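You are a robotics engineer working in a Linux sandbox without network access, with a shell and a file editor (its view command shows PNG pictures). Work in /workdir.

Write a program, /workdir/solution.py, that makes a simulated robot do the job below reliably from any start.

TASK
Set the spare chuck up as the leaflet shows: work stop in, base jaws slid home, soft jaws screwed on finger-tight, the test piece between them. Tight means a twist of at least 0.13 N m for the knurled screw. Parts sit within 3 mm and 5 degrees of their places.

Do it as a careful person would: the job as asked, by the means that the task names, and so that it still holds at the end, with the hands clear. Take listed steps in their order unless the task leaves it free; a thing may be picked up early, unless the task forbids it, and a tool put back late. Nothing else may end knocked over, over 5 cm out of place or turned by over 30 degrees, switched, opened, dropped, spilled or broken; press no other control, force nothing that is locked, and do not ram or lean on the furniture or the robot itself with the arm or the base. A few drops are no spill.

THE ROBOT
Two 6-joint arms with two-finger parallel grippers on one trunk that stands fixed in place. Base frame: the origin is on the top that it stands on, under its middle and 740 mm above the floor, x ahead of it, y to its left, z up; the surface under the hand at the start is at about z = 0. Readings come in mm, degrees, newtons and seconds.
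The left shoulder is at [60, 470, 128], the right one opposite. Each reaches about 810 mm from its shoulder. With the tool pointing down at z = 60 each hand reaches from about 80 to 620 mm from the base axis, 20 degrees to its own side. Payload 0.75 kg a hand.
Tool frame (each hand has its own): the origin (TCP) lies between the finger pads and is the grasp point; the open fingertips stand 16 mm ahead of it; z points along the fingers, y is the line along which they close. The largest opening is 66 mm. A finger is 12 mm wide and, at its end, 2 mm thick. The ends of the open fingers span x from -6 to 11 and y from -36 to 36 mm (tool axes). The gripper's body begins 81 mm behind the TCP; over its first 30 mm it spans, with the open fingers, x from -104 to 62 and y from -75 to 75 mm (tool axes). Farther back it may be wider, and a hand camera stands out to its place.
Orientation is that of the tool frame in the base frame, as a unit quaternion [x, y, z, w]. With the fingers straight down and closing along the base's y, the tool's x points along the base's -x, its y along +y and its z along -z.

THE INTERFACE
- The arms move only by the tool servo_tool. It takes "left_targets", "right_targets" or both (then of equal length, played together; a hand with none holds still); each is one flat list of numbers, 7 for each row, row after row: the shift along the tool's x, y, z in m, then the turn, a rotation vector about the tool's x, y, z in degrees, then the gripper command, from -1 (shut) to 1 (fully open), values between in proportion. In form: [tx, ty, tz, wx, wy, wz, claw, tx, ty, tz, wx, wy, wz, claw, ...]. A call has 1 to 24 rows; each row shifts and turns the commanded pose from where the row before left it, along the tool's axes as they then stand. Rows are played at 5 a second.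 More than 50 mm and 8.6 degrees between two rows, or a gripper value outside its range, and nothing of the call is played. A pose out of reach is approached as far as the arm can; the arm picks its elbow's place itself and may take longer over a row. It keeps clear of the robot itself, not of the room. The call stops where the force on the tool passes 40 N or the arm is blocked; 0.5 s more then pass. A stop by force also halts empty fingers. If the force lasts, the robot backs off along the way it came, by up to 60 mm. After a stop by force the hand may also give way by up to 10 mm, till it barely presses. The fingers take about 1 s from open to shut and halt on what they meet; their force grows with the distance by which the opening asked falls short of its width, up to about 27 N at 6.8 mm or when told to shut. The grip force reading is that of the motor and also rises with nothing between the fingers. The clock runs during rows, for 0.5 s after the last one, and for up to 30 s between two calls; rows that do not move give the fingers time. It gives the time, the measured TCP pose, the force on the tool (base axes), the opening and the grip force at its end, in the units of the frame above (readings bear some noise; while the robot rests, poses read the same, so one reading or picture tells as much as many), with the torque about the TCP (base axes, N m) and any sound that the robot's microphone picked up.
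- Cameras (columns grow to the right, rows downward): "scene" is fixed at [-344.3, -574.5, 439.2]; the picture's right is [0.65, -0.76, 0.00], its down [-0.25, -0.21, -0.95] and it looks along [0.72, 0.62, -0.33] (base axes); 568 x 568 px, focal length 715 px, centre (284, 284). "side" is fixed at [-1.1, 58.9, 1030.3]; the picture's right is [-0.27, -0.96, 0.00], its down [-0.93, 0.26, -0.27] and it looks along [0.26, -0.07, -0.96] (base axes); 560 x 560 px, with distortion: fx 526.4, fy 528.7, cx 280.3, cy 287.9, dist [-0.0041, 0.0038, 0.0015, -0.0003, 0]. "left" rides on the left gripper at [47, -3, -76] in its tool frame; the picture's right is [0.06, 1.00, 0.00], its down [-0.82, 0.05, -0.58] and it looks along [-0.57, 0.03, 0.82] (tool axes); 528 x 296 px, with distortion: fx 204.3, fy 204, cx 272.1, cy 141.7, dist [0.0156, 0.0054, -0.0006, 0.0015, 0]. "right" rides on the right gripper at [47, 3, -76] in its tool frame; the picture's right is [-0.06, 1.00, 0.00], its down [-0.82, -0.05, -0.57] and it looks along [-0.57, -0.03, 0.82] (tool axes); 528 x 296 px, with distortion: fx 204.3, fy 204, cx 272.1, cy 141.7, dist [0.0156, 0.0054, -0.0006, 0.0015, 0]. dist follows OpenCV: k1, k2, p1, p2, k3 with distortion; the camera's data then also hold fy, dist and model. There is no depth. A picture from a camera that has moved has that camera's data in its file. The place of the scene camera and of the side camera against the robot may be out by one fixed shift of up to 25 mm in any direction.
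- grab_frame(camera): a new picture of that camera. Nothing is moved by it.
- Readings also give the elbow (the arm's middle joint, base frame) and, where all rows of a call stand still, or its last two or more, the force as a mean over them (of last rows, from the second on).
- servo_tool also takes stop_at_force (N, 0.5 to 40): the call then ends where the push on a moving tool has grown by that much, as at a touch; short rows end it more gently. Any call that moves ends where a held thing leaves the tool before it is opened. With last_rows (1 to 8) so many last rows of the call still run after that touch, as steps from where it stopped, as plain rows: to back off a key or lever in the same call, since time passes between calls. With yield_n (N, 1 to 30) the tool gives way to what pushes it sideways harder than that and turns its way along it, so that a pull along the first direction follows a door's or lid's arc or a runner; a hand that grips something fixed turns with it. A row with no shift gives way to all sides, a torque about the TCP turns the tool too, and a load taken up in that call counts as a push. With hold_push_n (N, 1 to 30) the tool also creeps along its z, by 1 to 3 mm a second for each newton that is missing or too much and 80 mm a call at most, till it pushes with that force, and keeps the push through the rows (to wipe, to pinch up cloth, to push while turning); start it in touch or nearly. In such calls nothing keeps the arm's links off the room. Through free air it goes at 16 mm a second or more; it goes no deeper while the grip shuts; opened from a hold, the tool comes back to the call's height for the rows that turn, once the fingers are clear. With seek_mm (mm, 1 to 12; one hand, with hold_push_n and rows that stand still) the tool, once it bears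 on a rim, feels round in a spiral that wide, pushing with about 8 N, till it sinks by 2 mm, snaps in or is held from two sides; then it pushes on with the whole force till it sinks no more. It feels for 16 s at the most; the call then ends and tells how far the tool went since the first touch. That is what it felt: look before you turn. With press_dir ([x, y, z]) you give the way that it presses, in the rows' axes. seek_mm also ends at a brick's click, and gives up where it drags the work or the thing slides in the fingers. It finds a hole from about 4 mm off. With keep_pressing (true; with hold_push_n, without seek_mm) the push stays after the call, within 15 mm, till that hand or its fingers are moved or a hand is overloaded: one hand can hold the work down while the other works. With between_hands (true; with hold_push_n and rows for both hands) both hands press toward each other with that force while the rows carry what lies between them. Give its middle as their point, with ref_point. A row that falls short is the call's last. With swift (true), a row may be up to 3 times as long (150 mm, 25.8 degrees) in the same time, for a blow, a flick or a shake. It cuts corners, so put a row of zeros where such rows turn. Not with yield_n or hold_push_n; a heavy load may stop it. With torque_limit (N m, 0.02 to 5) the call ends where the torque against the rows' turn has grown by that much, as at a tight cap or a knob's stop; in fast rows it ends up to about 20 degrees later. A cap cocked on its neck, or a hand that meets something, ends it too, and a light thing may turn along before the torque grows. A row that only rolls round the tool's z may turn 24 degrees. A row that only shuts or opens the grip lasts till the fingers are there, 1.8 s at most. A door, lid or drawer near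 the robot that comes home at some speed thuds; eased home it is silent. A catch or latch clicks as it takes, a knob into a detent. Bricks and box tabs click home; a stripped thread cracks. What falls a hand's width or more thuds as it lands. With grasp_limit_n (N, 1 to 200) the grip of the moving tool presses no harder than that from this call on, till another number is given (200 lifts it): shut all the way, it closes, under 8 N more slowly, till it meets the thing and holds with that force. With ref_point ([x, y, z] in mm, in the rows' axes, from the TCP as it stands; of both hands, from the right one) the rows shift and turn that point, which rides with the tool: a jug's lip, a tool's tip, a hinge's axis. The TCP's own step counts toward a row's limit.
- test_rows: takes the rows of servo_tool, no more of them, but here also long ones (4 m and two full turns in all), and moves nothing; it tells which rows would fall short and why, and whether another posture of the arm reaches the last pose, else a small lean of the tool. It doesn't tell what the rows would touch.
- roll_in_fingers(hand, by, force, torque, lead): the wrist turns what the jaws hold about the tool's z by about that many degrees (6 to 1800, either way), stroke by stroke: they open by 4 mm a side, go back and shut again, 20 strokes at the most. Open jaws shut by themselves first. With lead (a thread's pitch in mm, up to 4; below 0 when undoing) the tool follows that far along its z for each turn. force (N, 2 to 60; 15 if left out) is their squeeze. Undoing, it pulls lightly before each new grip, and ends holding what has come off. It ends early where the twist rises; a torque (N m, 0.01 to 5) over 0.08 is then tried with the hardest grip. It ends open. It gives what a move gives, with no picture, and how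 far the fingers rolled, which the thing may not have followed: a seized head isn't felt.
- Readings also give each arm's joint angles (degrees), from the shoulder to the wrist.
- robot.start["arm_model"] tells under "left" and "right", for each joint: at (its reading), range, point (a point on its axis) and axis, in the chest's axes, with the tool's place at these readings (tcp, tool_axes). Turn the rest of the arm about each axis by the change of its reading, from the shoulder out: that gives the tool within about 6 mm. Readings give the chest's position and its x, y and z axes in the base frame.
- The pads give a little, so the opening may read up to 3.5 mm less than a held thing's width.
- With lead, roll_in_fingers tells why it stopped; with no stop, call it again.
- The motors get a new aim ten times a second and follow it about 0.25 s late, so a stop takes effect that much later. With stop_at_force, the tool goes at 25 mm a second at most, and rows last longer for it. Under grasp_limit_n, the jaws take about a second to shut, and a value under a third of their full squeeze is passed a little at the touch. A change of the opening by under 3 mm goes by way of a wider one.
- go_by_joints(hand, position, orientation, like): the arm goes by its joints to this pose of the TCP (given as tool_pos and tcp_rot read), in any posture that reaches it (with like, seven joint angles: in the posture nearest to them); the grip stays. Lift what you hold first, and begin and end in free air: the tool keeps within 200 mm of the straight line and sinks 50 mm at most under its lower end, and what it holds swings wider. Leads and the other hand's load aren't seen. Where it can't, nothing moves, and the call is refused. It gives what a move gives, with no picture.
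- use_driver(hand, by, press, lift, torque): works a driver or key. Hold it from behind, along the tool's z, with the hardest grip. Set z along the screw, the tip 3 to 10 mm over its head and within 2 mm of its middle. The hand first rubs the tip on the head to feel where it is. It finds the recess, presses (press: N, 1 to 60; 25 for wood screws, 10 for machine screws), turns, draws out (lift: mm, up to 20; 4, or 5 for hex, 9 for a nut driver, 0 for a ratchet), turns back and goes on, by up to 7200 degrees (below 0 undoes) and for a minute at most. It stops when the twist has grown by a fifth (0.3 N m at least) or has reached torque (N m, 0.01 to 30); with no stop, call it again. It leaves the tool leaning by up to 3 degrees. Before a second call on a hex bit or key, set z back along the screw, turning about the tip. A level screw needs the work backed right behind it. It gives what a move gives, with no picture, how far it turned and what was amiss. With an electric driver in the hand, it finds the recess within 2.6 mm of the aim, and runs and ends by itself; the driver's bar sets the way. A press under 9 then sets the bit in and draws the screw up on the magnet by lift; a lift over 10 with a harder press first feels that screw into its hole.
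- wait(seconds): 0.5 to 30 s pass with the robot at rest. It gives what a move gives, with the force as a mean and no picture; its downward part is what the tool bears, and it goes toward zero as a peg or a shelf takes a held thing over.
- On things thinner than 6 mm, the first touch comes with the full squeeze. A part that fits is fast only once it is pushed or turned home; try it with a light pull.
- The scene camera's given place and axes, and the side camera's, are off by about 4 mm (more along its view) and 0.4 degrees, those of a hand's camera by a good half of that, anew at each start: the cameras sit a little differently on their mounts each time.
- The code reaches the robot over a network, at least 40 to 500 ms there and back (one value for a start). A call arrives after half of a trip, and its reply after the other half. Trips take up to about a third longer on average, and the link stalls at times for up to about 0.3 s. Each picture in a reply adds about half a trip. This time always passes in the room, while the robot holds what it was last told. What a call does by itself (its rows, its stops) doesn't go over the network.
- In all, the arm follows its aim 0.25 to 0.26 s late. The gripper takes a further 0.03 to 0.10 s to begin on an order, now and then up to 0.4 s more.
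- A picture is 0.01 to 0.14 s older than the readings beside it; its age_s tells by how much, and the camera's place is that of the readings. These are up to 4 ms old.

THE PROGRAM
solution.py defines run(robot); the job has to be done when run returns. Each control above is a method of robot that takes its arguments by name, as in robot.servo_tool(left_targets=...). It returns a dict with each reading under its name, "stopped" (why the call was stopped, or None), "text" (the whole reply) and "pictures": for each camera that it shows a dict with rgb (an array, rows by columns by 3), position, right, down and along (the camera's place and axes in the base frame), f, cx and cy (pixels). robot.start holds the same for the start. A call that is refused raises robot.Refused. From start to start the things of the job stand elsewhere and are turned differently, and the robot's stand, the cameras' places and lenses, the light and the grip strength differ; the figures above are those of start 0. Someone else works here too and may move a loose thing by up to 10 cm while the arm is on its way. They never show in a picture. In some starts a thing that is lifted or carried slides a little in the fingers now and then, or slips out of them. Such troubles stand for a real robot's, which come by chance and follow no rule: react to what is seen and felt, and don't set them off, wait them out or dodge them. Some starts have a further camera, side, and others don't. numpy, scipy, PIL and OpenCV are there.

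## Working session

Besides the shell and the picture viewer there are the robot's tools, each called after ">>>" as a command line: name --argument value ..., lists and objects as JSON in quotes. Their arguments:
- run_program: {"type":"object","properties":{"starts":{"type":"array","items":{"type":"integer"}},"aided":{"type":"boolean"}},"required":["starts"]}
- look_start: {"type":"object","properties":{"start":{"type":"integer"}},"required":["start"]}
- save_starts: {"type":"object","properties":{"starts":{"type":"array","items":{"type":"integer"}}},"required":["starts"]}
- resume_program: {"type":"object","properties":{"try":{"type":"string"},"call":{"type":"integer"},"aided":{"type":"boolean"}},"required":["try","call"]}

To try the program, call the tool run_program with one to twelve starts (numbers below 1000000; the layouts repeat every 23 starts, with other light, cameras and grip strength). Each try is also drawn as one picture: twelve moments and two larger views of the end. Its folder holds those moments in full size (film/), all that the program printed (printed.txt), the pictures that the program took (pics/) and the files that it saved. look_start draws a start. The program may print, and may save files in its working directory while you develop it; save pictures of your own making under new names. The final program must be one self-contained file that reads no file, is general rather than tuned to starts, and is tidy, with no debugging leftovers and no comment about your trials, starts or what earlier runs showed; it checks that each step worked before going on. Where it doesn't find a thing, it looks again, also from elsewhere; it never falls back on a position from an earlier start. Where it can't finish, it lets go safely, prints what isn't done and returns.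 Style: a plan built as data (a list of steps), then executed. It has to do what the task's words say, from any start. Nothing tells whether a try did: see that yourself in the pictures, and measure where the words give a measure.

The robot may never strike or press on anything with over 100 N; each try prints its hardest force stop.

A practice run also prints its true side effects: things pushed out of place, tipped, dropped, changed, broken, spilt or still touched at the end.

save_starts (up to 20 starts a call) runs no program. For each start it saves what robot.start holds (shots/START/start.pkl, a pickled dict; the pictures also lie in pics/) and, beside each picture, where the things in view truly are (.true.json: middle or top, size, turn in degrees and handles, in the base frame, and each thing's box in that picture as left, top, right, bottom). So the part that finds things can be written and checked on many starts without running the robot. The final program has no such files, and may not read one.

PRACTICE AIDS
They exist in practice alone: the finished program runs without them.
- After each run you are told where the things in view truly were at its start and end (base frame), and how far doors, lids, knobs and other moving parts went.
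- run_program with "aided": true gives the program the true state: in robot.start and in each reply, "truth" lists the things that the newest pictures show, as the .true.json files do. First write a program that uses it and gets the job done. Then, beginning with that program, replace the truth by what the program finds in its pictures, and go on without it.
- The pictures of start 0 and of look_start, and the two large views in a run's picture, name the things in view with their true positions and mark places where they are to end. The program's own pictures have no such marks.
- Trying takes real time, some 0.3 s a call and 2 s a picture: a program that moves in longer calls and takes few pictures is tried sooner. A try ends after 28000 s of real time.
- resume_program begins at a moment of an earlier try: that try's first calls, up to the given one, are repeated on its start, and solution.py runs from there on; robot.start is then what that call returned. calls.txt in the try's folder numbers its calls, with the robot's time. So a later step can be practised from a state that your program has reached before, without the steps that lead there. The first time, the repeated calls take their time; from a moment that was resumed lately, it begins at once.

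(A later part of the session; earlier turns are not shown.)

>>> run_program --starts '[79,80,81,82,83,84,85,86,87,88,89,90]'

```text
start 79: the program ran to its end; ended at 1166 s after 602 calls; force stops 0; side effects: none; picture: runs/035_start79/film.png
truly, at the start (base frame, mm): work stop middle [411.0, 259.0, 17.0], turned -71.0 degrees; base jaw middle [302.0, 215.0, 21.0], turned 25.0 degrees; soft jaw middle [289.0, -122.0, 15.0], turned -22.0 degrees; base jaw middle [229.0, 241.0, 21.0], turned 84.0 degrees; soft jaw middle [368.0, -188.0, 15.0], turned 15.0 degrees; base jaw middle [260.0, 366.0, 21.0], turned -164.0 degrees; soft jaw middle [427.0, -263.0, 15.0], turned 10.0 degrees; test piece middle [510.0, 346.0, 24.0], turned -62.0 degrees; knurled screw middle [483.0, -85.0, 25.0], turned -89.0 degrees; knurled screw middle [483.0, -135.0, 25.0], turned -89.0 degrees; knurled screw middle [484.0, -185.0, 25.0], turned -89.0 degrees; leaflet middle [619.0, 50.0, 133.0], turned -90.0 degrees; screw holder middle [483.0, -135.0, 12.0], turned -89.0 degrees
truly, at the end (base frame, mm): work stop middle [335.0, 50.0, 69.0], turned -71.0 degrees; base jaw middle [274.0, 50.0, 69.0], turned -180.0 degrees; soft jaw middle [276.0, 50.0, 97.0], turned 179.0 degrees; base jaw middle [365.0, 102.0, 69.0], turned 59.0 degrees; soft jaw middle [364.0, 100.0, 97.0], turned 59.0 degrees; base jaw middle [366.0, -2.0, 69.0], turned -60.0 degrees; soft jaw middle [365.0, 0.0, 97.0], turned -60.0 degrees; test piece middle [334.0, 50.0, 110.0], turned -90.0 degrees; knurled screw middle [271.0, 50.0, 97.0], turned 122.0 degrees; knurled screw middle [367.0, 105.0, 97.0], turned 179.0 degrees; knurled screw middle [367.0, -5.0, 97.0], turned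 -149.0 degrees; parts bin middle [585.0, -440.0, 63.0], turned -90.0 degrees; screw holder middle [483.0, -135.0, 12.0], turned -89.0 degrees; g clamp middle [645.0, 490.0, 13.0], turned -80.0 degrees
The chuck is set up.

start 80: the program ran to its end; ended at 1042 s after 598 calls; force stops 0; side effects: none; picture: runs/035_start80/film.png
truly, at the start (base frame, mm): work stop middle [384.0, 143.0, 17.0], turned -94.0 degrees; base jaw middle [173.0, 171.0, 21.0], turned 173.0 degrees; soft jaw middle [280.0, -163.0, 15.0], turned 31.0 degrees; base jaw middle [345.0, 223.0, 21.0], turned -119.0 degrees; soft jaw middle [309.0, -243.0, 15.0], turned -12.0 degrees; base jaw middle [225.0, 227.0, 21.0], turned -171.0 degrees; soft jaw middle [212.0, -263.0, 15.0], turned -9.0 degrees; test piece middle [476.0, 294.0, 24.0], turned -110.0 degrees; knurled screw middle [392.0, -212.0, 25.0], turned -74.0 degrees; knurled screw middle [405.0, -260.0, 25.0], turned -74.0 degrees; knurled screw middle [419.0, -308.0, 25.0], turned -74.0 degrees; screw holder middle [405.0, -260.0, 12.0], turned -74.0 degrees; leaflet middle [565.0, -88.0, 133.0], turned -90.0 degrees; parts bin middle [535.0, -490.0, 63.0], turned -90.0 degrees
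truly, at the end (base frame, mm): work stop middle [285.0, 0.0, 69.0], turned -94.0 degrees; base jaw middle [224.0, 0.0, 69.0], turned 180.0 degrees; soft jaw middle [227.0, 0.0, 97.0], turned 179.0 degrees; base jaw middle [315.0, 52.0, 69.0], turned 59.0 degrees; soft jaw middle [314.0, 50.0, 97.0], turned 59.0 degrees; base jaw middle [315.0, -53.0, 69.0], turned -60.0 degrees; soft jaw middle [314.0, -51.0, 97.0], turned -61.0 degrees; test piece middle [285.0, 0.0, 110.0], turned -135.0 degrees; knurled screw middle [221.0, 0.0, 97.0], turned 151.0 degrees; knurled screw middle [317.0, 55.0, 97.0], turned 179.0 degrees; knurled screw middle [317.0, -55.0, 97.0], turned 59.0 degrees; screw holder middle [405.0, -260.0, 12.0], turned -74.0 degrees; parts bin middle [535.0, -490.0, 63.0], turned -90.0 degrees; g clamp middle [595.0, 440.0, 13.0], turned -80.0 degrees; leaflet middle [565.0, -88.0, 133.0], turned -90.0 degrees
The chuck is set up.

start 81: the program ran to its end; ended at 2637 s after 400 calls; force stops 0; side effects: none; picture: runs/035_start81/film.png
truly, at the start (base frame, mm): work stop middle [369.0, 236.0, 17.0], turned -80.0 degrees; base jaw middle [189.0, 204.0, 21.0], turned -178.0 degrees; soft jaw middle [161.0, -118.0, 15.0], turned 15.0 degrees; base jaw middle [309.0, 312.0, 21.0], turned -146.0 degrees; soft jaw middle [137.0, -196.0, 15.0], turned 4.0 degrees; base jaw middle [182.0, 334.0, 21.0], turned 84.0 degrees; soft jaw middle [224.0, -234.0, 15.0], turned 27.0 degrees; test piece middle [350.0, 387.0, 24.0], turned 83.0 degrees; knurled screw middle [371.0, -114.0, 25.0], turned -125.0 degrees; knurled screw middle [342.0, -155.0, 25.0], turned -125.0 degrees; knurled screw middle [313.0, -196.0, 25.0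], turned -125.0 degrees; parts bin middle [485.0, -440.0, 63.0], turned -90.0 degrees; g clamp middle [545.0, 490.0, 13.0], turned -80.0 degrees; screw holder middle [342.0, -155.0, 12.0], turned -125.0 degrees
truly, at the end (base frame, mm): work stop middle [329.0, 242.0, 24.0], turned 111.0 degrees; base jaw middle [189.0, 204.0, 21.0], turned -178.0 degrees; soft jaw middle [161.0, -118.0, 15.0], turned 15.0 degrees; base jaw middle [309.0, 312.0, 21.0], turned -146.0 degrees; soft jaw middle [137.0, -196.0, 15.0], turned 4.0 degrees; base jaw middle [182.0, 334.0, 21.0], turned 84.0 degrees; soft jaw middle [224.0, -234.0, 15.0], turned 27.0 degrees; test piece middle [350.0, 387.0, 24.0], turned 83.0 degrees; knurled screw middle [371.0, -114.0, 25.0], turned -125.0 degrees; knurled screw middle [342.0, -155.0, 25.0], turned -125.0 degrees; knurled screw middle [313.0, -196.0, 25.0], turned -125.0 degrees; parts bin middle [485.0, -440.0, 63.0], turned -90.0 degrees; g clamp middle [545.0, 490.0, 13.0], turned -80.0 degrees; screw holder middle [342.0, -155.0, 12.0], turned -125.0 degrees; leaflet middle [519.0, 50.0, 133.0], turned -90.0 degrees
put the work stop in: the work stop has slipped from the fingers
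put the work stop in: the work stop isn't where it was
put the work stop in: the work stop isn't where it was
put the work stop in: the work stop isn't where it was
put the work stop in: the work stop isn't where it was
put the work stop in: the work stop isn't where it was
put the work stop in: no work stop can be found
Not done: put the work stop in; slide a base jaw home (slot 1); slide a base jaw home (slot 2); slide a base jaw home (slot 3); put a soft jaw on (slot 1); put a soft jaw on (slot 2); put a soft jaw on (slot 3); set a screw in (slot 1); set a screw in (slot 2); set a screw in (slot 3); run the screw down (slot 1); tighten the screw (slot 1); leave room for the test piece (slot 1); run the screw down (slot 2); tighten the screw (slot 2); leave room for the test piece (slot 2); run the screw down (slot 3); tighten the screw (slot 3); leave room for the test piece (slot 3); put the test piece between the jaws; bring the jaw up to the test piece (slot 1); bring the jaw up to the test piece (slot 2); bring the jaw up to the test piece (slot 3)

start 82: the program ran to its end; ended at 1097 s after 560 calls; force stops 0; side effects: none; picture: runs/035_start82/film.png
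truly, at the start (base frame, mm): work stop middle [416.0, 254.0, 17.0], turned 153.0 degrees; base jaw middle [189.0, 292.0, 21.0], turned -146.0 degrees; soft jaw middle [175.0, -67.0, 15.0], turned 171.0 degrees; base jaw middle [376.0, 341.0, 21.0], turned 72.0 degrees; soft jaw middle [159.0, -144.0, 15.0], turned 38.0 degrees; base jaw middle [250.0, 421.0, 21.0], turned -175.0 degrees; soft jaw middle [232.0, -194.0, 15.0], turned -68.0 degrees; test piece middle [388.0, 430.0, 24.0], turned -101.0 degrees; knurled screw middle [362.0, -148.0, 25.0], turned -73.0 degrees; knurled screw middle [376.0, -196.0, 25.0], turned -73.0 degrees; knurled screw middle [391.0, -243.0, 25.0], turned -73.0 degrees; screw holder middle [376.0, -196.0, 12.0], turned -73.0 degrees; parts bin middle [535.0, -390.0, 63.0], turned -90.0 degrees; leaflet middle [566.0, 90.0, 133.0], turned -90.0 degrees
truly, at the end (base frame, mm): work stop middle [285.0, 100.0, 69.0], turned 159.0 degrees; base jaw middle [224.0, 100.0, 69.0], turned 180.0 degrees; soft jaw middle [227.0, 100.0, 97.0], turned 179.0 degrees; base jaw middle [315.0, 153.0, 69.0], turned 59.0 degrees; soft jaw middle [314.0, 150.0, 97.0], turned 59.0 degrees; base jaw middle [315.0, 48.0, 69.0], turned -61.0 degrees; soft jaw middle [314.0, 49.0, 97.0], turned -61.0 degrees; test piece middle [285.0, 100.0, 110.0], turned -140.0 degrees; knurled screw middle [221.0, 100.0, 97.0], turned -167.0 degrees; knurled screw middle [317.0, 155.0, 97.0], turned -135.0 degrees; knurled screw middle [316.0, 45.0, 97.0], turned -166.0 degrees; screw holder middle [376.0, -196.0, 12.0], turned -73.0 degrees; parts bin middle [535.0, -390.0, 63.0], turned -90.0 degrees; g clamp middle [595.0, 540.0, 13.0], turned -80.0 degrees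; leaflet middle [566.0, 90.0, 133.0], turned -90.0 degrees
The chuck is set up.

start 83: the program ran to its end; ended at 1105 s after 560 calls; force stops 0; side effects: none; picture: runs/035_start83/film.png
truly, at the start (base frame, mm): work stop middle [333.0, 206.0, 17.0], turned -95.0 degrees; base jaw middle [190.0, 227.0, 21.0], turned -138.0 degrees; soft jaw middle [219.0, -108.0, 15.0], turned 26.0 degrees; base jaw middle [278.0, 305.0, 21.0], turned -176.0 degrees; soft jaw middle [134.0, -114.0, 15.0], turned -13.0 degrees; base jaw middle [175.0, 329.0, 21.0], turned -157.0 degrees; soft jaw middle [217.0, -198.0, 15.0], turned -120.0 degrees; test piece middle [421.0, 326.0, 24.0], turned 23.0 degrees; knurled screw middle [309.0, -123.0, 25.0], turned -74.0 degrees; knurled screw middle [323.0, -171.0, 25.0], turned -74.0 degrees; knurled screw middle [337.0, -219.0, 25.0], turned -74.0 degrees; leaflet middle [514.0, 37.0, 133.0], turned -92.0 degrees; parts bin middle [485.0, -440.0, 63.0], turned -90.0 degrees; screw holder middle [323.0, -171.0, 12.0], turned -74.0 degrees
truly, at the end (base frame, mm): work stop middle [234.0, 50.0, 69.0], turned -95.0 degrees; base jaw middle [174.0, 50.0, 69.0], turned 180.0 degrees; soft jaw middle [176.0, 51.0, 97.0], turned 179.0 degrees; base jaw middle [265.0, 102.0, 69.0], turned 59.0 degrees; soft jaw middle [264.0, 100.0, 97.0], turned 59.0 degrees; base jaw middle [265.0, -2.0, 69.0], turned -61.0 degrees; soft jaw middle [264.0, 0.0, 97.0], turned -61.0 degrees; test piece middle [235.0, 50.0, 110.0], turned -7.0 degrees; knurled screw middle [171.0, 50.0, 97.0], turned 163.0 degrees; knurled screw middle [267.0, 105.0, 97.0], turned -121.0 degrees; knurled screw middle [267.0,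 -5.0, 97.0], turned 42.0 degrees; parts bin middle [485.0, -440.0, 63.0], turned -90.0 degrees; screw holder middle [323.0, -172.0, 12.0], turned -74.0 degrees; g clamp middle [545.0, 490.0, 13.0], turned -80.0 degrees
The chuck is set up.

start 84: the program ran to its end; ended at 1125 s after 632 calls; force stops 0; side effects: none; picture: runs/035_start84/film.png
truly, at the start (base frame, mm): work stop middle [317.0, 294.0, 17.0], turned -65.0 degrees; base jaw middle [327.0, 198.0, 21.0], turned -53.0 degrees; soft jaw middle [133.0, -138.0, 15.0], turned 146.0 degrees; base jaw middle [132.0, 266.0, 21.0], turned 116.0 degrees; soft jaw middle [126.0, -69.0, 15.0], turned -27.0 degrees; base jaw middle [343.0, 363.0, 21.0], turned 163.0 degrees; soft jaw middle [128.0, -246.0, 15.0], turned 26.0 degrees; test piece middle [426.0, 325.0, 24.0], turned -177.0 degrees; knurled screw middle [324.0, -156.0, 25.0], turned -80.0 degrees; knurled screw middle [333.0, -205.0, 25.0], turned -80.0 degrees; knurled screw middle [341.0, -255.0, 25.0], turned -80.0 degrees; leaflet middle [493.0, 70.0, 133.0], turned -90.0 degrees; screw holder middle [333.0, -205.0, 12.0], turned -80.0 degrees; parts bin middle [485.0, -440.0, 63.0], turned -90.0 degrees
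truly, at the end (base frame, mm): work stop middle [235.0, 50.0, 69.0], turned -64.0 degrees; base jaw middle [174.0, 50.0, 69.0], turned 180.0 degrees; soft jaw middle [264.0, 100.0, 97.0], turned 59.0 degrees; base jaw middle [265.0, 102.0, 69.0], turned 59.0 degrees; soft jaw middle [177.0, 50.0, 97.0], turned 179.0 degrees; base jaw middle [266.0, -3.0, 69.0], turned -60.0 degrees; soft jaw middle [264.0, -1.0, 97.0], turned -60.0 degrees; test piece middle [235.0, 50.0, 110.0], turned 90.0 degrees; knurled screw middle [171.0, 50.0, 97.0], turned 171.0 degrees; knurled screw middle [267.0, 105.0, 97.0], turned -127.0 degrees; knurled screw middle [267.0, -5.0, 97.0], turned 49.0 degrees; screw holder middle [332.0, -206.0, 12.0], turned -80.0 degrees; parts bin middle [485.0, -440.0, 63.0], turned -90.0 degrees; g clamp middle [545.0, 490.0, 13.0], turned -80.0 degrees; leaflet middle [493.0, 70.0, 133.0], turned -90.0 degrees
The chuck is set up.

start 85: the program ran to its end; ended at 1125 s after 615 calls; force stops 0; side effects: none; picture: runs/035_start85/film.png
truly, at the start (base frame, mm): work stop middle [422.0, 237.0, 17.0], turned 128.0 degrees; base jaw middle [255.0, 213.0, 21.0], turned 149.0 degrees; soft jaw middle [201.0, -163.0, 15.0], turned 178.0 degrees; base jaw middle [289.0, 274.0, 21.0], turned -160.0 degrees; soft jaw middle [301.0, -136.0, 15.0], turned -150.0 degrees; base jaw middle [285.0, 365.0, 21.0], turned -175.0 degrees; soft jaw middle [256.0, -275.0, 15.0], turned -3.0 degrees; test piece middle [436.0, 336.0, 24.0], turned -79.0 degrees; knurled screw middle [379.0, -114.0, 25.0], turned -64.0 degrees; knurled screw middle [401.0, -159.0, 25.0], turned -64.0 degrees; knurled screw middle [424.0, -204.0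, 25.0], turned -64.0 degrees; screw holder middle [401.0, -159.0, 12.0], turned -64.0 degrees; leaflet middle [569.0, 50.0, 133.0], turned -90.0 degrees; parts bin middle [535.0, -440.0, 63.0], turned -90.0 degrees
truly, at the end (base frame, mm): work stop middle [285.0, 50.0, 69.0], turned 135.0 degrees; base jaw middle [224.0, 50.0, 69.0], turned 180.0 degrees; soft jaw middle [314.0, 100.0, 97.0], turned 59.0 degrees; base jaw middle [315.0, 102.0, 69.0], turned 59.0 degrees; soft jaw middle [226.0, 50.0, 97.0], turned 179.0 degrees; base jaw middle [316.0, -2.0, 69.0], turned -60.0 degrees; soft jaw middle [314.0, 0.0, 97.0], turned -61.0 degrees; test piece middle [284.0, 50.0, 110.0], turned -110.0 degrees; knurled screw middle [221.0, 50.0, 97.0], turned 21.0 degrees; knurled screw middle [317.0, 105.0, 97.0], turned -150.0 degrees; knurled screw middle [317.0, -5.0, 97.0], turned 61.0 degrees; parts bin middle [535.0, -440.0, 63.0], turned -90.0 degrees; screw holder middle [399.0, -160.0, 12.0], turned -64.0 degrees; g clamp middle [595.0, 490.0, 13.0], turned -80.0 degrees
slide a base jaw home (slot 2): the base jaw doesn't sit in its place
The chuck is set up.

start 86: the program ran to its end; ended at 1105 s after 592 calls; force stops 0; side effects: none; picture: runs/035_start86/film.png
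truly, at the start (base frame, mm): work stop middle [472.0, 256.0, 17.0], turned 170.0 degrees; base jaw middle [215.0, 279.0, 21.0], turned 153.0 degrees; soft jaw middle [285.0, -86.0, 15.0], turned 75.0 degrees; base jaw middle [334.0, 285.0, 21.0], turned -150.0 degrees; soft jaw middle [347.0, -133.0, 15.0], turned -60.0 degrees; base jaw middle [329.0, 352.0, 21.0], turned -24.0 degrees; soft jaw middle [230.0, -181.0, 15.0], turned 11.0 degrees; test piece middle [493.0, 441.0, 24.0], turned -114.0 degrees; knurled screw middle [418.0, -82.0, 25.0], turned -68.0 degrees; knurled screw middle [437.0, -129.0, 25.0], turned -68.0 degrees; knurled screw middle [456.0, -175.0, 25.0], turned -68.0 degrees; screw holder middle [437.0, -129.0, 12.0], turned -68.0 degrees; leaflet middle [619.0, 100.0, 133.0], turned -90.0 degrees; parts bin middle [585.0, -390.0, 63.0], turned -90.0 degrees
truly, at the end (base frame, mm): work stop middle [335.0, 100.0, 69.0], turned 173.0 degrees; base jaw middle [366.0, 153.0, 69.0], turned 59.0 degrees; soft jaw middle [277.0, 100.0, 97.0], turned 179.0 degrees; base jaw middle [275.0, 100.0, 69.0], turned -180.0 degrees; soft jaw middle [364.0, 151.0, 97.0], turned 59.0 degrees; base jaw middle [365.0, 48.0, 69.0], turned -60.0 degrees; soft jaw middle [364.0, 50.0, 97.0], turned -60.0 degrees; test piece middle [335.0, 100.0, 110.0], turned 163.0 degrees; knurled screw middle [272.0, 100.0, 97.0], turned -165.0 degrees; knurled screw middle [367.0, 156.0, 97.0], turned 28.0 degrees; knurled screw middle [367.0, 46.0, 97.0], turned -121.0 degrees; parts bin middle [585.0, -390.0, 63.0], turned -90.0 degrees; screw holder middle [437.0, -128.0, 12.0], turned -68.0 degrees
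slide a base jaw home (slot 2): the base jaw has slipped from the fingers
The chuck is set up.

start 87: the program ran to its end; ended at 1117 s after 636 calls; force stops 0; side effects: none; picture: runs/035_start87/film.png
truly, at the start (base frame, mm): work stop middle [316.0, 266.0, 17.0], turned 106.0 degrees; base jaw middle [169.0, 192.0, 21.0], turned -169.0 degrees; soft jaw middle [154.0, -145.0, 15.0], turned 1.0 degrees; base jaw middle [117.0, 262.0, 21.0], turned 147.0 degrees; soft jaw middle [140.0, -207.0, 15.0], turned -164.0 degrees; base jaw middle [234.0, 282.0, 21.0], turned 164.0 degrees; soft jaw middle [240.0, -143.0, 15.0], turned -38.0 degrees; test piece middle [380.0, 345.0, 24.0], turned -69.0 degrees; knurled screw middle [325.0, -180.0, 25.0], turned -82.0 degrees; knurled screw middle [333.0, -230.0, 25.0], turned -82.0 degrees; knurled screw middle [340.0, -279.0, 25.0], turned -82.0 degrees; parts bin middle [485.0, -440.0, 63.0], turned -90.0 degrees; screw holder middle [333.0, -230.0, 12.0], turned -82.0 degrees; g clamp middle [545.0, 490.0, 13.0], turned -80.0 degrees
truly, at the end (base frame, mm): work stop middle [235.0, 50.0, 69.0], turned 105.0 degrees; base jaw middle [174.0, 50.0, 69.0], turned -180.0 degrees; soft jaw middle [264.0, 101.0, 97.0], turned 58.0 degrees; base jaw middle [266.0, -2.0, 69.0], turned -60.0 degrees; soft jaw middle [264.0, 0.0, 97.0], turned -60.0 degrees; base jaw middle [265.0, 103.0, 69.0], turned 59.0 degrees; soft jaw middle [177.0, 51.0, 97.0], turned 180.0 degrees; test piece middle [235.0, 50.0, 110.0], turned -92.0 degrees; knurled screw middle [171.0, 50.0, 97.0], turned -18.0 degrees; knurled screw middle [267.0, 105.0, 97.0], turned -153.0 degrees; knurled screw middle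 [267.0, -5.0, 97.0], turned 55.0 degrees; screw holder middle [331.0, -231.0, 12.0], turned -81.0 degrees; parts bin middle [485.0, -440.0, 63.0], turned -90.0 degrees; g clamp middle [545.0, 490.0, 13.0], turned -80.0 degrees
The chuck is set up.

start 88: the program ran to its end; ended at 1222 s after 631 calls; force stops 1, the hardest at 40 N; side effects: none; picture: runs/035_start88/film.png
truly, at the start (base frame, mm): work stop middle [328.0, 322.0, 17.0], turned -88.0 degrees; base jaw middle [277.0, 250.0, 21.0], turned 173.0 degrees; soft jaw middle [164.0, -65.0, 15.0], turned 178.0 degrees; base jaw middle [189.0, 325.0, 21.0], turned 178.0 degrees; soft jaw middle [126.0, -135.0, 15.0], turned -30.0 degrees; base jaw middle [182.0, 383.0, 21.0], turned 176.0 degrees; soft jaw middle [241.0, -220.0, 15.0], turned -29.0 degrees; test piece middle [356.0, 419.0, 24.0], turned -90.0 degrees; knurled screw middle [330.0, -92.0, 25.0], turned -89.0 degrees; knurled screw middle [331.0, -142.0, 25.0], turned -89.0 degrees; knurled screw middle [332.0, -192.0, 25.0], turned -89.0 degrees; parts bin middle [485.0, -390.0, 63.0], turned -90.0 degrees; leaflet middle [511.0, 32.0, 133.0], turned -89.0 degrees; screw holder middle [331.0, -142.0, 12.0], turned -89.0 degrees
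truly, at the end (base frame, mm): work stop middle [235.0, 100.0, 69.0], turned -85.0 degrees; base jaw middle [174.0, 100.0, 69.0], turned 179.0 degrees; soft jaw middle [177.0, 100.0, 97.0], turned 180.0 degrees; base jaw middle [266.0, 153.0, 69.0], turned 59.0 degrees; soft jaw middle [264.0, 150.0, 97.0], turned 58.0 degrees; base jaw middle [265.0, 48.0, 69.0], turned -61.0 degrees; soft jaw middle [264.0, 50.0, 97.0], turned -61.0 degrees; test piece middle [234.0, 100.0, 110.0], turned -135.0 degrees; knurled screw middle [171.0, 100.0, 97.0], turned 44.0 degrees; knurled screw middle [267.0, 155.0, 97.0], turned 12.0 degrees; knurled screw middle [266.0, 45.0, 97.0], turned -150.0 degrees; parts bin middle [485.0, -390.0, 63.0], turned -90.0 degrees; screw holder middle [330.0, -141.0, 12.0], turned -89.0 degrees; g clamp middle [545.0, 540.0, 13.0], turned -80.0 degrees
slide a base jaw home (slot 2): the base jaw has slipped from the fingers
slide a base jaw home (slot 2): the base jaw isn't where it was
The chuck is set up.

start 89: the program ran to its end; ended at 1079 s after 599 calls; force stops 0; side effects: none; picture: runs/035_start89/film.png
truly, at the start (base frame, mm): work stop middle [277.0, 158.0, 17.0], turned -88.0 degrees; base jaw middle [96.0, 179.0, 21.0], turned -167.0 degrees; soft jaw middle [177.0, -161.0, 15.0], turned 2.0 degrees; base jaw middle [177.0, 178.0, 21.0], turned 37.0 degrees; soft jaw middle [78.0, -227.0, 15.0], turned -17.0 degrees; base jaw middle [224.0, 332.0, 21.0], turned -178.0 degrees; soft jaw middle [58.0, -290.0, 15.0], turned -155.0 degrees; test piece middle [350.0, 320.0, 24.0], turned -67.0 degrees; knurled screw middle [287.0, -237.0, 25.0], turned -82.0 degrees; knurled screw middle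 [294.0, -287.0, 25.0], turned -82.0 degrees; knurled screw middle [301.0, -336.0, 25.0], turned -82.0 degrees; screw holder middle [294.0, -287.0, 12.0], turned -82.0 degrees; parts bin middle [435.0, -490.0, 63.0], turned -90.0 degrees; g clamp middle [495.0, 440.0, 13.0], turned -80.0 degrees
truly, at the end (base frame, mm): work stop middle [184.0, 0.0, 69.0], turned -91.0 degrees; base jaw middle [216.0, 53.0, 69.0], turned 60.0 degrees; soft jaw middle [127.0, 0.0, 97.0], turned -179.0 degrees; base jaw middle [125.0, 0.0, 69.0], turned -180.0 degrees; soft jaw middle [215.0, 50.0, 97.0], turned 60.0 degrees; base jaw middle [216.0, -53.0, 69.0], turned -60.0 degrees; soft jaw middle [215.0, -50.0, 97.0], turned -61.0 degrees; test piece middle [185.0, 0.0, 110.0], turned -91.0 degrees; knurled screw middle [122.0, 0.0, 97.0], turned -16.0 degrees; knurled screw middle [217.0, 55.0, 97.0], turned -151.0 degrees; knurled screw middle [217.0, -55.0, 97.0], turned 61.0 degrees; screw holder middle [294.0, -287.0, 12.0], turned -82.0 degrees; parts bin middle [435.0, -490.0, 63.0], turned -90.0 degrees; g clamp middle [495.0, 440.0, 13.0], turned -80.0 degrees; leaflet middle [433.0, 44.0, 133.0], turned -93.0 degrees
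The chuck is set up.

start 90: the program ran to its end; ended at 528 s after 203 calls; force stops 0; side effects: none; picture: runs/035_start90/film.png
truly, at the start (base frame, mm): work stop middle [298.0, 275.0, 17.0], turned -87.0 degrees; base jaw middle [345.0, 195.0, 21.0], turned 177.0 degrees; soft jaw middle [144.0, -98.0, 15.0], turned 5.0 degrees; base jaw middle [144.0, 241.0, 21.0], turned 102.0 degrees; soft jaw middle [125.0, -178.0, 15.0], turned 5.0 degrees; base jaw middle [159.0, 348.0, 21.0], turned -172.0 degrees; soft jaw middle [264.0, -218.0, 15.0], turned 52.0 degrees; test piece middle [400.0, 355.0, 24.0], turned 115.0 degrees; knurled screw middle [347.0, -175.0, 25.0], turned -91.0 degrees; knurled screw middle [346.0, -225.0, 25.0], turned -91.0 degrees; knurled screw middle [346.0, -275.0, 25.0], turned -91.0 degrees; leaflet middle [506.0, 40.0, 133.0], turned -92.0 degrees; screw holder middle [346.0, -225.0, 12.0], turned -91.0 degrees; parts bin middle [485.0, -440.0, 63.0], turned -90.0 degrees
truly, at the end (base frame, mm): work stop middle [235.0, 50.0, 69.0], turned -86.0 degrees; base jaw middle [175.0, 50.0, 69.0], turned 180.0 degrees; soft jaw middle [144.0, -98.0, 15.0], turned 5.0 degrees; base jaw middle [265.0, 102.0, 69.0], turned 60.0 degrees; soft jaw middle [125.0, -178.0, 15.0], turned 5.0 degrees; base jaw middle [227.0, 229.0, 10.0], turned -7.0 degrees; soft jaw middle [264.0, -218.0, 15.0], turned 52.0 degrees; test piece middle [400.0, 355.0, 24.0], turned 115.0 degrees; knurled screw middle [347.0, -175.0, 25.0], turned -91.0 degrees; knurled screw middle [346.0, -225.0, 25.0], turned -91.0 degrees; knurled screw middle [346.0, -275.0, 25.0], turned -91.0 degrees; screw holder middle [346.0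, -225.0, 12.0], turned -91.0 degrees; parts bin middle [485.0, -440.0, 63.0], turned -90.0 degrees; g clamp middle [545.0, 490.0, 13.0], turned -80.0 degrees
slide a base jaw home (slot 1): the base jaw has slipped from the fingers
slide a base jaw home (slot 3): no hand can bring the base jaw to its place
slide a base jaw home (slot 3): no hand can bring the base jaw to its place
slide a base jaw home (slot 3): no hand can bring the base jaw to its place
slide a base jaw home (slot 3): no hand can bring the base jaw to its place
slide a base jaw home (slot 3): no hand can bring the base jaw to its place
slide a base jaw home (slot 3): no hand can bring the base jaw to its place
slide a base jaw home (slot 3): the base jaw has slipped from the fingers
Not done: slide a base jaw home (slot 3); put a soft jaw on (slot 1); put a soft jaw on (slot 2); put a soft jaw on (slot 3); set a screw in (slot 1); set a screw in (slot 2); set a screw in (slot 3); run the screw down (slot 1); tighten the screw (slot 1); leave room for the test piece (slot 1); run the screw down (slot 2); tighten the screw (slot 2); leave room for the test piece (slot 2); run the screw down (slot 3); tighten the screw (slot 3); leave room for the test piece (slot 3); put the test piece between the jaws; bring the jaw up to the test piece (slot 1); bring the jaw up to the test piece (slot 2); bring the jaw up to the test piece (slot 3)
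```

```bash
cd /workdir; ls runs/035_start81 runs/035_start90; ls runs/035_start81/pics | wc -l; head -c 1500 runs/035_start81/calls.txt; cat src/g_find.py
```

```text
runs/035_start81:
calls.txt
film
film.png
pics
printed.txt
solution.py

runs/035_start90:
calls.txt
film
film.png
pics
printed.txt
solution.py
328
1 1.2 s go_by_joints
2 3.6 s servo_tool
3 4.5 s go_by_joints
4 8.5 s servo_tool
5 8.7 s grab_frame
6 14.0 s servo_tool
7 14.2 s grab_frame
8 21.0 s servo_tool
9 22.9 s servo_tool
10 23.1 s grab_frame
11 29.3 s servo_tool
12 32.9 s servo_tool
13 33.1 s grab_frame
14 38.1 s servo_tool
15 38.2 s grab_frame
16 45.2 s servo_tool
17 46.3 s servo_tool
18 46.5 s grab_frame
19 53.0 s servo_tool
20 53.2 s grab_frame
21 61.9 s servo_tool
22 62.1 s grab_frame
23 70.9 s servo_tool
24 71.1 s grab_frame
25 79.0 s servo_tool
26 79.3 s grab_frame
27 87.2 s servo_tool
28 87.4 s grab_frame
29 95.5 s servo_tool
30 95.7 s grab_frame
31 106.0 s servo_tool
32 110.1 s servo_tool
33 110.3 s grab_frame
34 119.5 s servo_tool
35 119.6 s grab_frame
36 128.8 s servo_tool
37 129.0 s grab_frame
38 140.4 s servo_tool
39 146.2 s servo_tool
40 151.2 s servo_tool
41 151.3 s grab_frame
42 153.7 s servo_tool
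43 155.5 s servo_tool
44 157.2 s servo_tool
45 160.2 s servo_tool
46 161.2 s go_by_joints
47 162.1 s servo_tool
48 163.2 s servo_tool
49 164.3 s servo_tool
50 165.2 s servo_tool
51 166.1 s servo_tool
52 167.2 s servo_tool
53 172.2 s servo_tool
54 172.3 s grab_frame
55 187.0 s servo_tool
56 187.2 s grab_frame
57 202.3 s servo_tool
58 203.4 s servo_tool
59 203.6 s grab_frame
60 220.8 s servo_tool
61 221.0 s grab_frame
62 239.0 s servo_tool
63 239.2 s grab_frame
64 257.9 s servo_tool
65 258.1 s grab_frame
66 274.5 s servo_tool
67 274.7 s grab_frame
68 298.9 s servo_tool
69 299.1 s grab_frame
70 318.4 s servo_too

# ---------------------------------------------------------------- finding things

# Each sweep gives the hand's x, the ys at which it looks, and whether it looks inward (1) or outward (-1).
SWEEPS = [(270, (460, 380, 300, 220, 140, 60, -60, -140, -220, -300, -380), 1),
          (210, (500, 420, 340, 260, 180, 100, -100, -180, -260, -340, -420, -500), 1),
          (290, (400, 300, 200, 100, 10, -100, -200, -300, -400), -1)]


class Scout:
    """Finds the chuck, tunes the arms on it, and finds the parts that lie about."""

    def __init__(self, bench):
        self.bench, self.chuck_views, self.disproved = bench, [], []
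        self.upset, self.lost = False, None

    def overviews(self):
        bench = self.bench
        for camera in ("scene", "side"):
            if camera in bench.robot.start["pictures"]:
                yield View(bench.robot.start["pictures"][camera])
        for arm in bench.arms:
            bench.make_way(arm)
            for roll in (0, 70, -70):
                bench.travel(arm, bench.outlook(arm, WORKSPACE, 300, roll))
                yield arm.picture()

    def find_chuck(self):
        bench = self.bench
        for view in self.overviews():
            guesses = [inv(view.pose) @ shift(*WORKSPACE[:2] + (x, y)) for x in (-90, 0, 90) for y in (-80, 0, 80)]
            fit = best_of(view.fit(CHUCK.shape, pose, spread(30, 30, 30, 1, 1, 10), reaches=WIDE_REACHES)
                          for pose in view.search(CHUCK.shape, guesses, 50))
            if fit.share > 0.4:
                bench.chuck = Thing(CHUCK, set_down(view, view.pose @ fit.pose, CHUCK_TOP))
                bench.things = [bench.mast, bench.chuck]
                if all(self.calibrate(arm) for arm in bench.arms[::-1]):
                    over = bench.chuck.pose @ shift(z=CHUCK_TOP) @ DOWN
                    offsets = [(over - arm.drawn.tool(arm.built.solve(over)))[:2, 3] for arm in bench.arms]
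                    bench.mast.pose = shift(*np.mean(offsets, 0))
                    self.find_leaflet()
                    return
        raise Setback("the chuck can't be found")

    def calibrate(self, arm):
        """Learn an arm's errors from views of the chuck; tells whether it was seen."""
        bench, chuck = self.bench, self.bench.chuck.pose
        bench.make_way(arm)
        for distance, roll in ((270, 0), (190, 70), (190, -70)):
            bench.travel(arm, bench.outlook(arm, apply(chuck, (0, 0, CHUCK_TOP)), distance, roll))
            view = arm.picture()
            prior, doubt = inv(view.pose) @ chuck, arm.built.doubt_at(arm.joints, chuck)
            guesses = [prior @ shift(z=z) @ rot(z=turn) for z in (-10, 0, 10) for turn in range(-12, 13, 6)]
            fit = best_of(view.fit(CHUCK.shape, prior, doubt, start, (), WIDE_REACHES)
                          for start in view.search(CHUCK.shape, guesses, 70))
            if fit.share > 0.5:
                if not any(other.built.sightings for other in bench.arms):
                    chuck[:] = shift(*(view.pose @ fit.pose)[:2, 3]) @ rot(z=bearing(chuck[:, 0]))
                arm.built.learn(arm.joints, fit, chuck)
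                view.pose = arm.built.frames(arm.joints)[-1]
                self.chuck_views.append(view)
            if not arm.built.sightings:
                return False
        return True

    def find_leaflet(self):
        """The leaflet stands behind the chuck, where the hands have to keep clear of it."""
        chuck, sights = self.bench.chuck.pose, []
        for view in self.chuck_views:
            prior, blockers = inv(view.pose) @ chuck @ shift(270), [(CHUCK.shape, inv(view.pose) @ chuck)]
            guesses = [prior @ shift(x, y) @ rot(z=turn)
                       for x, y, turn in product((-20, 0, 20), range(-125, 126, 25), (-4, 0, 4))]
            for start in view.search(LEAFLET.shape, guesses, 14, blockers):
                fit = view.fit(LEAFLET.shape, prior, spread(30, 60, 1, 0.3, 0.3, 5), start, blockers, WIDE_REACHES)
                if fit.weakest > 0.5:
                    sights.append((fit.weakest * fit.hits, view.pose @ fit.pose))
        if sights:
            self.bench.things.append(Thing(LEAFLET, max(sights, key=lambda sight: sight[0])[1]))

    def lose(self, thing):
        """Forget where a part is; a screw may have been moved along with its holder."""
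        kin = (SCREW, HOLDER) if thing.kind is SCREW else ()
        self.bench.things = [other for other in self.bench.things
                             if other is not thing and (other.fitted or other.kind not in kin)]
        self.upset, self.lost = True, thing
        if thing.kind.righted:
            self.disproved.append((-0.5, thing))

    def loose(self, kind):
        """A part of this kind that isn't in the chuck yet."""
        def at_hand():
            return [thing for thing in self.bench.things if thing.kind.name == kind.name and not thing.fitted]

        if self.lost or not at_hand():
            self.survey()
        if not at_hand():
            raise Setback(f"no {kind.name} can be found")
        return min(at_hand(), key=lambda thing: norm(thing.middle - self.bench.chuck.middle))

    def lookouts(self):
        """Arms and poses to look from: first at the place where a part was lost, then all over the table."""
        bench, first = self.bench, max(SWEEPS[0][1])
        if self.lost:
            spot, first = self.lost.middle * (1, 1, 0), self.lost.middle[1]
            arm = min(bench.arms, key=lambda arm: norm(spot - SHOULDERS[arm.side]))
            for roll in (0, 70, -70):
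                yield arm, bench.outlook(arm, spot, 250, roll)
        for x, ys, way in SWEEPS:
            for y in sorted(ys, key=lambda y: (y * first < 0, abs(y - way * np.sign(y) * 40 - first))):
                yield bench.arms[y < 0], shift(x, y, 210) @ rot(z=-90 * way * np.sign(y)) @ DOWN

    def survey(self):
        """Take pictures with the hands' cameras until no part is missing."""
        bench, glimpses, found = self.bench, list(self.disproved), []
        for arm, tool in self.lookouts():
            if not missing(bench.things + found):
                break
            bench.make_way(arm)
            arm.part_fingers(WIDEST)
            bench.travel(arm, bench.passing(arm, tool))
            view = arm.picture()
            glimpses += self.scan(arm, view, self.guesses(view))
            found = self.sift(glimpses)
        bench.things += found
        self.lost = None

    def guesses(self, view):
        """Missing things that a picture hints at; one that has fallen may lie on something else."""
        bench = self.bench
        kinds, floors, most = STANDING, [(view.pose[:3, 3] * (1, 1, 0), 340)], 6
        if self.upset:
            kinds, most = STANDING + TOPPLED, 14
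            levels = [(bench.chuck, PLATE_TOP)] + [(thing, thing.kind.size[2]) for thing in bench.things if thing.broad]
            floors += [(apply(thing.pose, (0, 0, z)), PLATE_HALF) for thing, z in levels]
        if self.lost and self.lost.pose[2, 3] > HOLDER_TOP:
            yield Thing(self.lost.kind, self.lost.pose, LEANING)
        for kind, floor in product(kinds, floors):
            if kind.name in missing(bench.things):
                spots = view.spots(kind.shape, [0] if kind.round else range(0, 360, 6), *floor)
                things = (Thing(kind, spot, LEANING if self.upset and bench.off_plate(spot) < 30 else ON_TABLE)
                          for spot in spots)
                yield from islice((thing for thing in things if self.plausible(thing, view)), most)

    def plausible(self, thing, view):
        """Whether a thing could rest at its place and be seen there."""
        bench, top = self.bench, apply(thing.pose, (0, 0, thing.kind.size[2]))
        floor = max((other.top for other in bench.things if other.broad and other.distance(top) <= 0),
                    default=PLATE_TOP * (bench.off_plate(thing.pose) < 0))
        return abs(thing.pose[2, 3] - floor) < 2 and from_feet(top) > 110 and not any(
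            other.hides(top, view) or not other.broad and other.distance(top) < 5 for other in bench.things)

    def scan(self, arm, view, guesses):
        """The guesses that a picture bears out, each with the weight of the evidence."""
        glimpses = []
        for thing in guesses:
            fit = self.bench.match(arm, view, thing, thing.doubt, 0)
            if thing.kind.righted and fit.share > 0.33:
                fit = self.bench.match(arm, view, thing, thing.doubt, 8)
            whole = len(thing.kind.shape.seen_from(inv(fit.pose)[:3, 3])[0])
            weight = min(fit.share, fit.hits / (0.9 * whole + 1), fit.weakest + 0.17)
            weight -= 0.42 if thing.doubt is ON_TABLE else 0.53
            floor, thing.pose = thing.pose[2, 3], view.pose @ fit.pose
            if thing.doubt is ON_TABLE:
                thing.pose = set_down(view, thing.pose, thing.kind.size[2], floor)
            if weight > 0:
                glimpses.append((weight, thing))
            if thing.kind is HOLDER and fit.share > 0.5:
                holes = [thing.pose @ shift(k * HOLDER_PITCH, 0, HOLDER_TOP - SHANK) for k in (-1, 0, 1)]
                glimpses += self.scan(arm, view, [Thing(SCREW, hole) for hole in holes])
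        return glimpses

    def sift(self, glimpses):
        """The best attested things that there is room and stock for."""
        def evidence(thing):
            return sum(weight for weight, other in glimpses
                       if other.kind is thing.kind and norm(other.middle - thing.middle) < 8)

        found = []
        for weight, thing in sorted(glimpses, key=lambda glimpse: -glimpse[0] - evidence(glimpse[1])):
            known, attested = self.bench.things + found, weight > 0 and evidence(thing) > 0.2
            if attested and thing.kind.name in missing(known) and not overlap(thing, known):
                found.append(thing)
        return found


def from_feet(point):
    return min(norm((point - shoulder)[:2]) for shoulder in SHOULDERS.values())


def missing(things):
    return [name for name, count in STOCK.items() if sum(thing.kind.name == name for thing in things) < count]


def overlap(thing, others):
    """Whether a thing's middle would be inside one of the others, where it doesn't belong."""
    return any(other.distance(thing.middle) < 5 for other in others
               if other.kind.name == thing.kind.name or max(thing.pose[2, 3], other.pose[2, 3]) < 4)


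def set_down(view, pose, height, floor=0.0):
    """The upright pose on a floor that shows its point at this height on the same ray as the pose does."""
    eye = view.pose[:3, 3]
    ray = apply(pose, (0, 0, height)) - eye
    return shift(*(eye + ray * (floor + height - eye[2]) / ray[2])[:2], floor) @ rot(z=bearing(pose[:, 0]))
```

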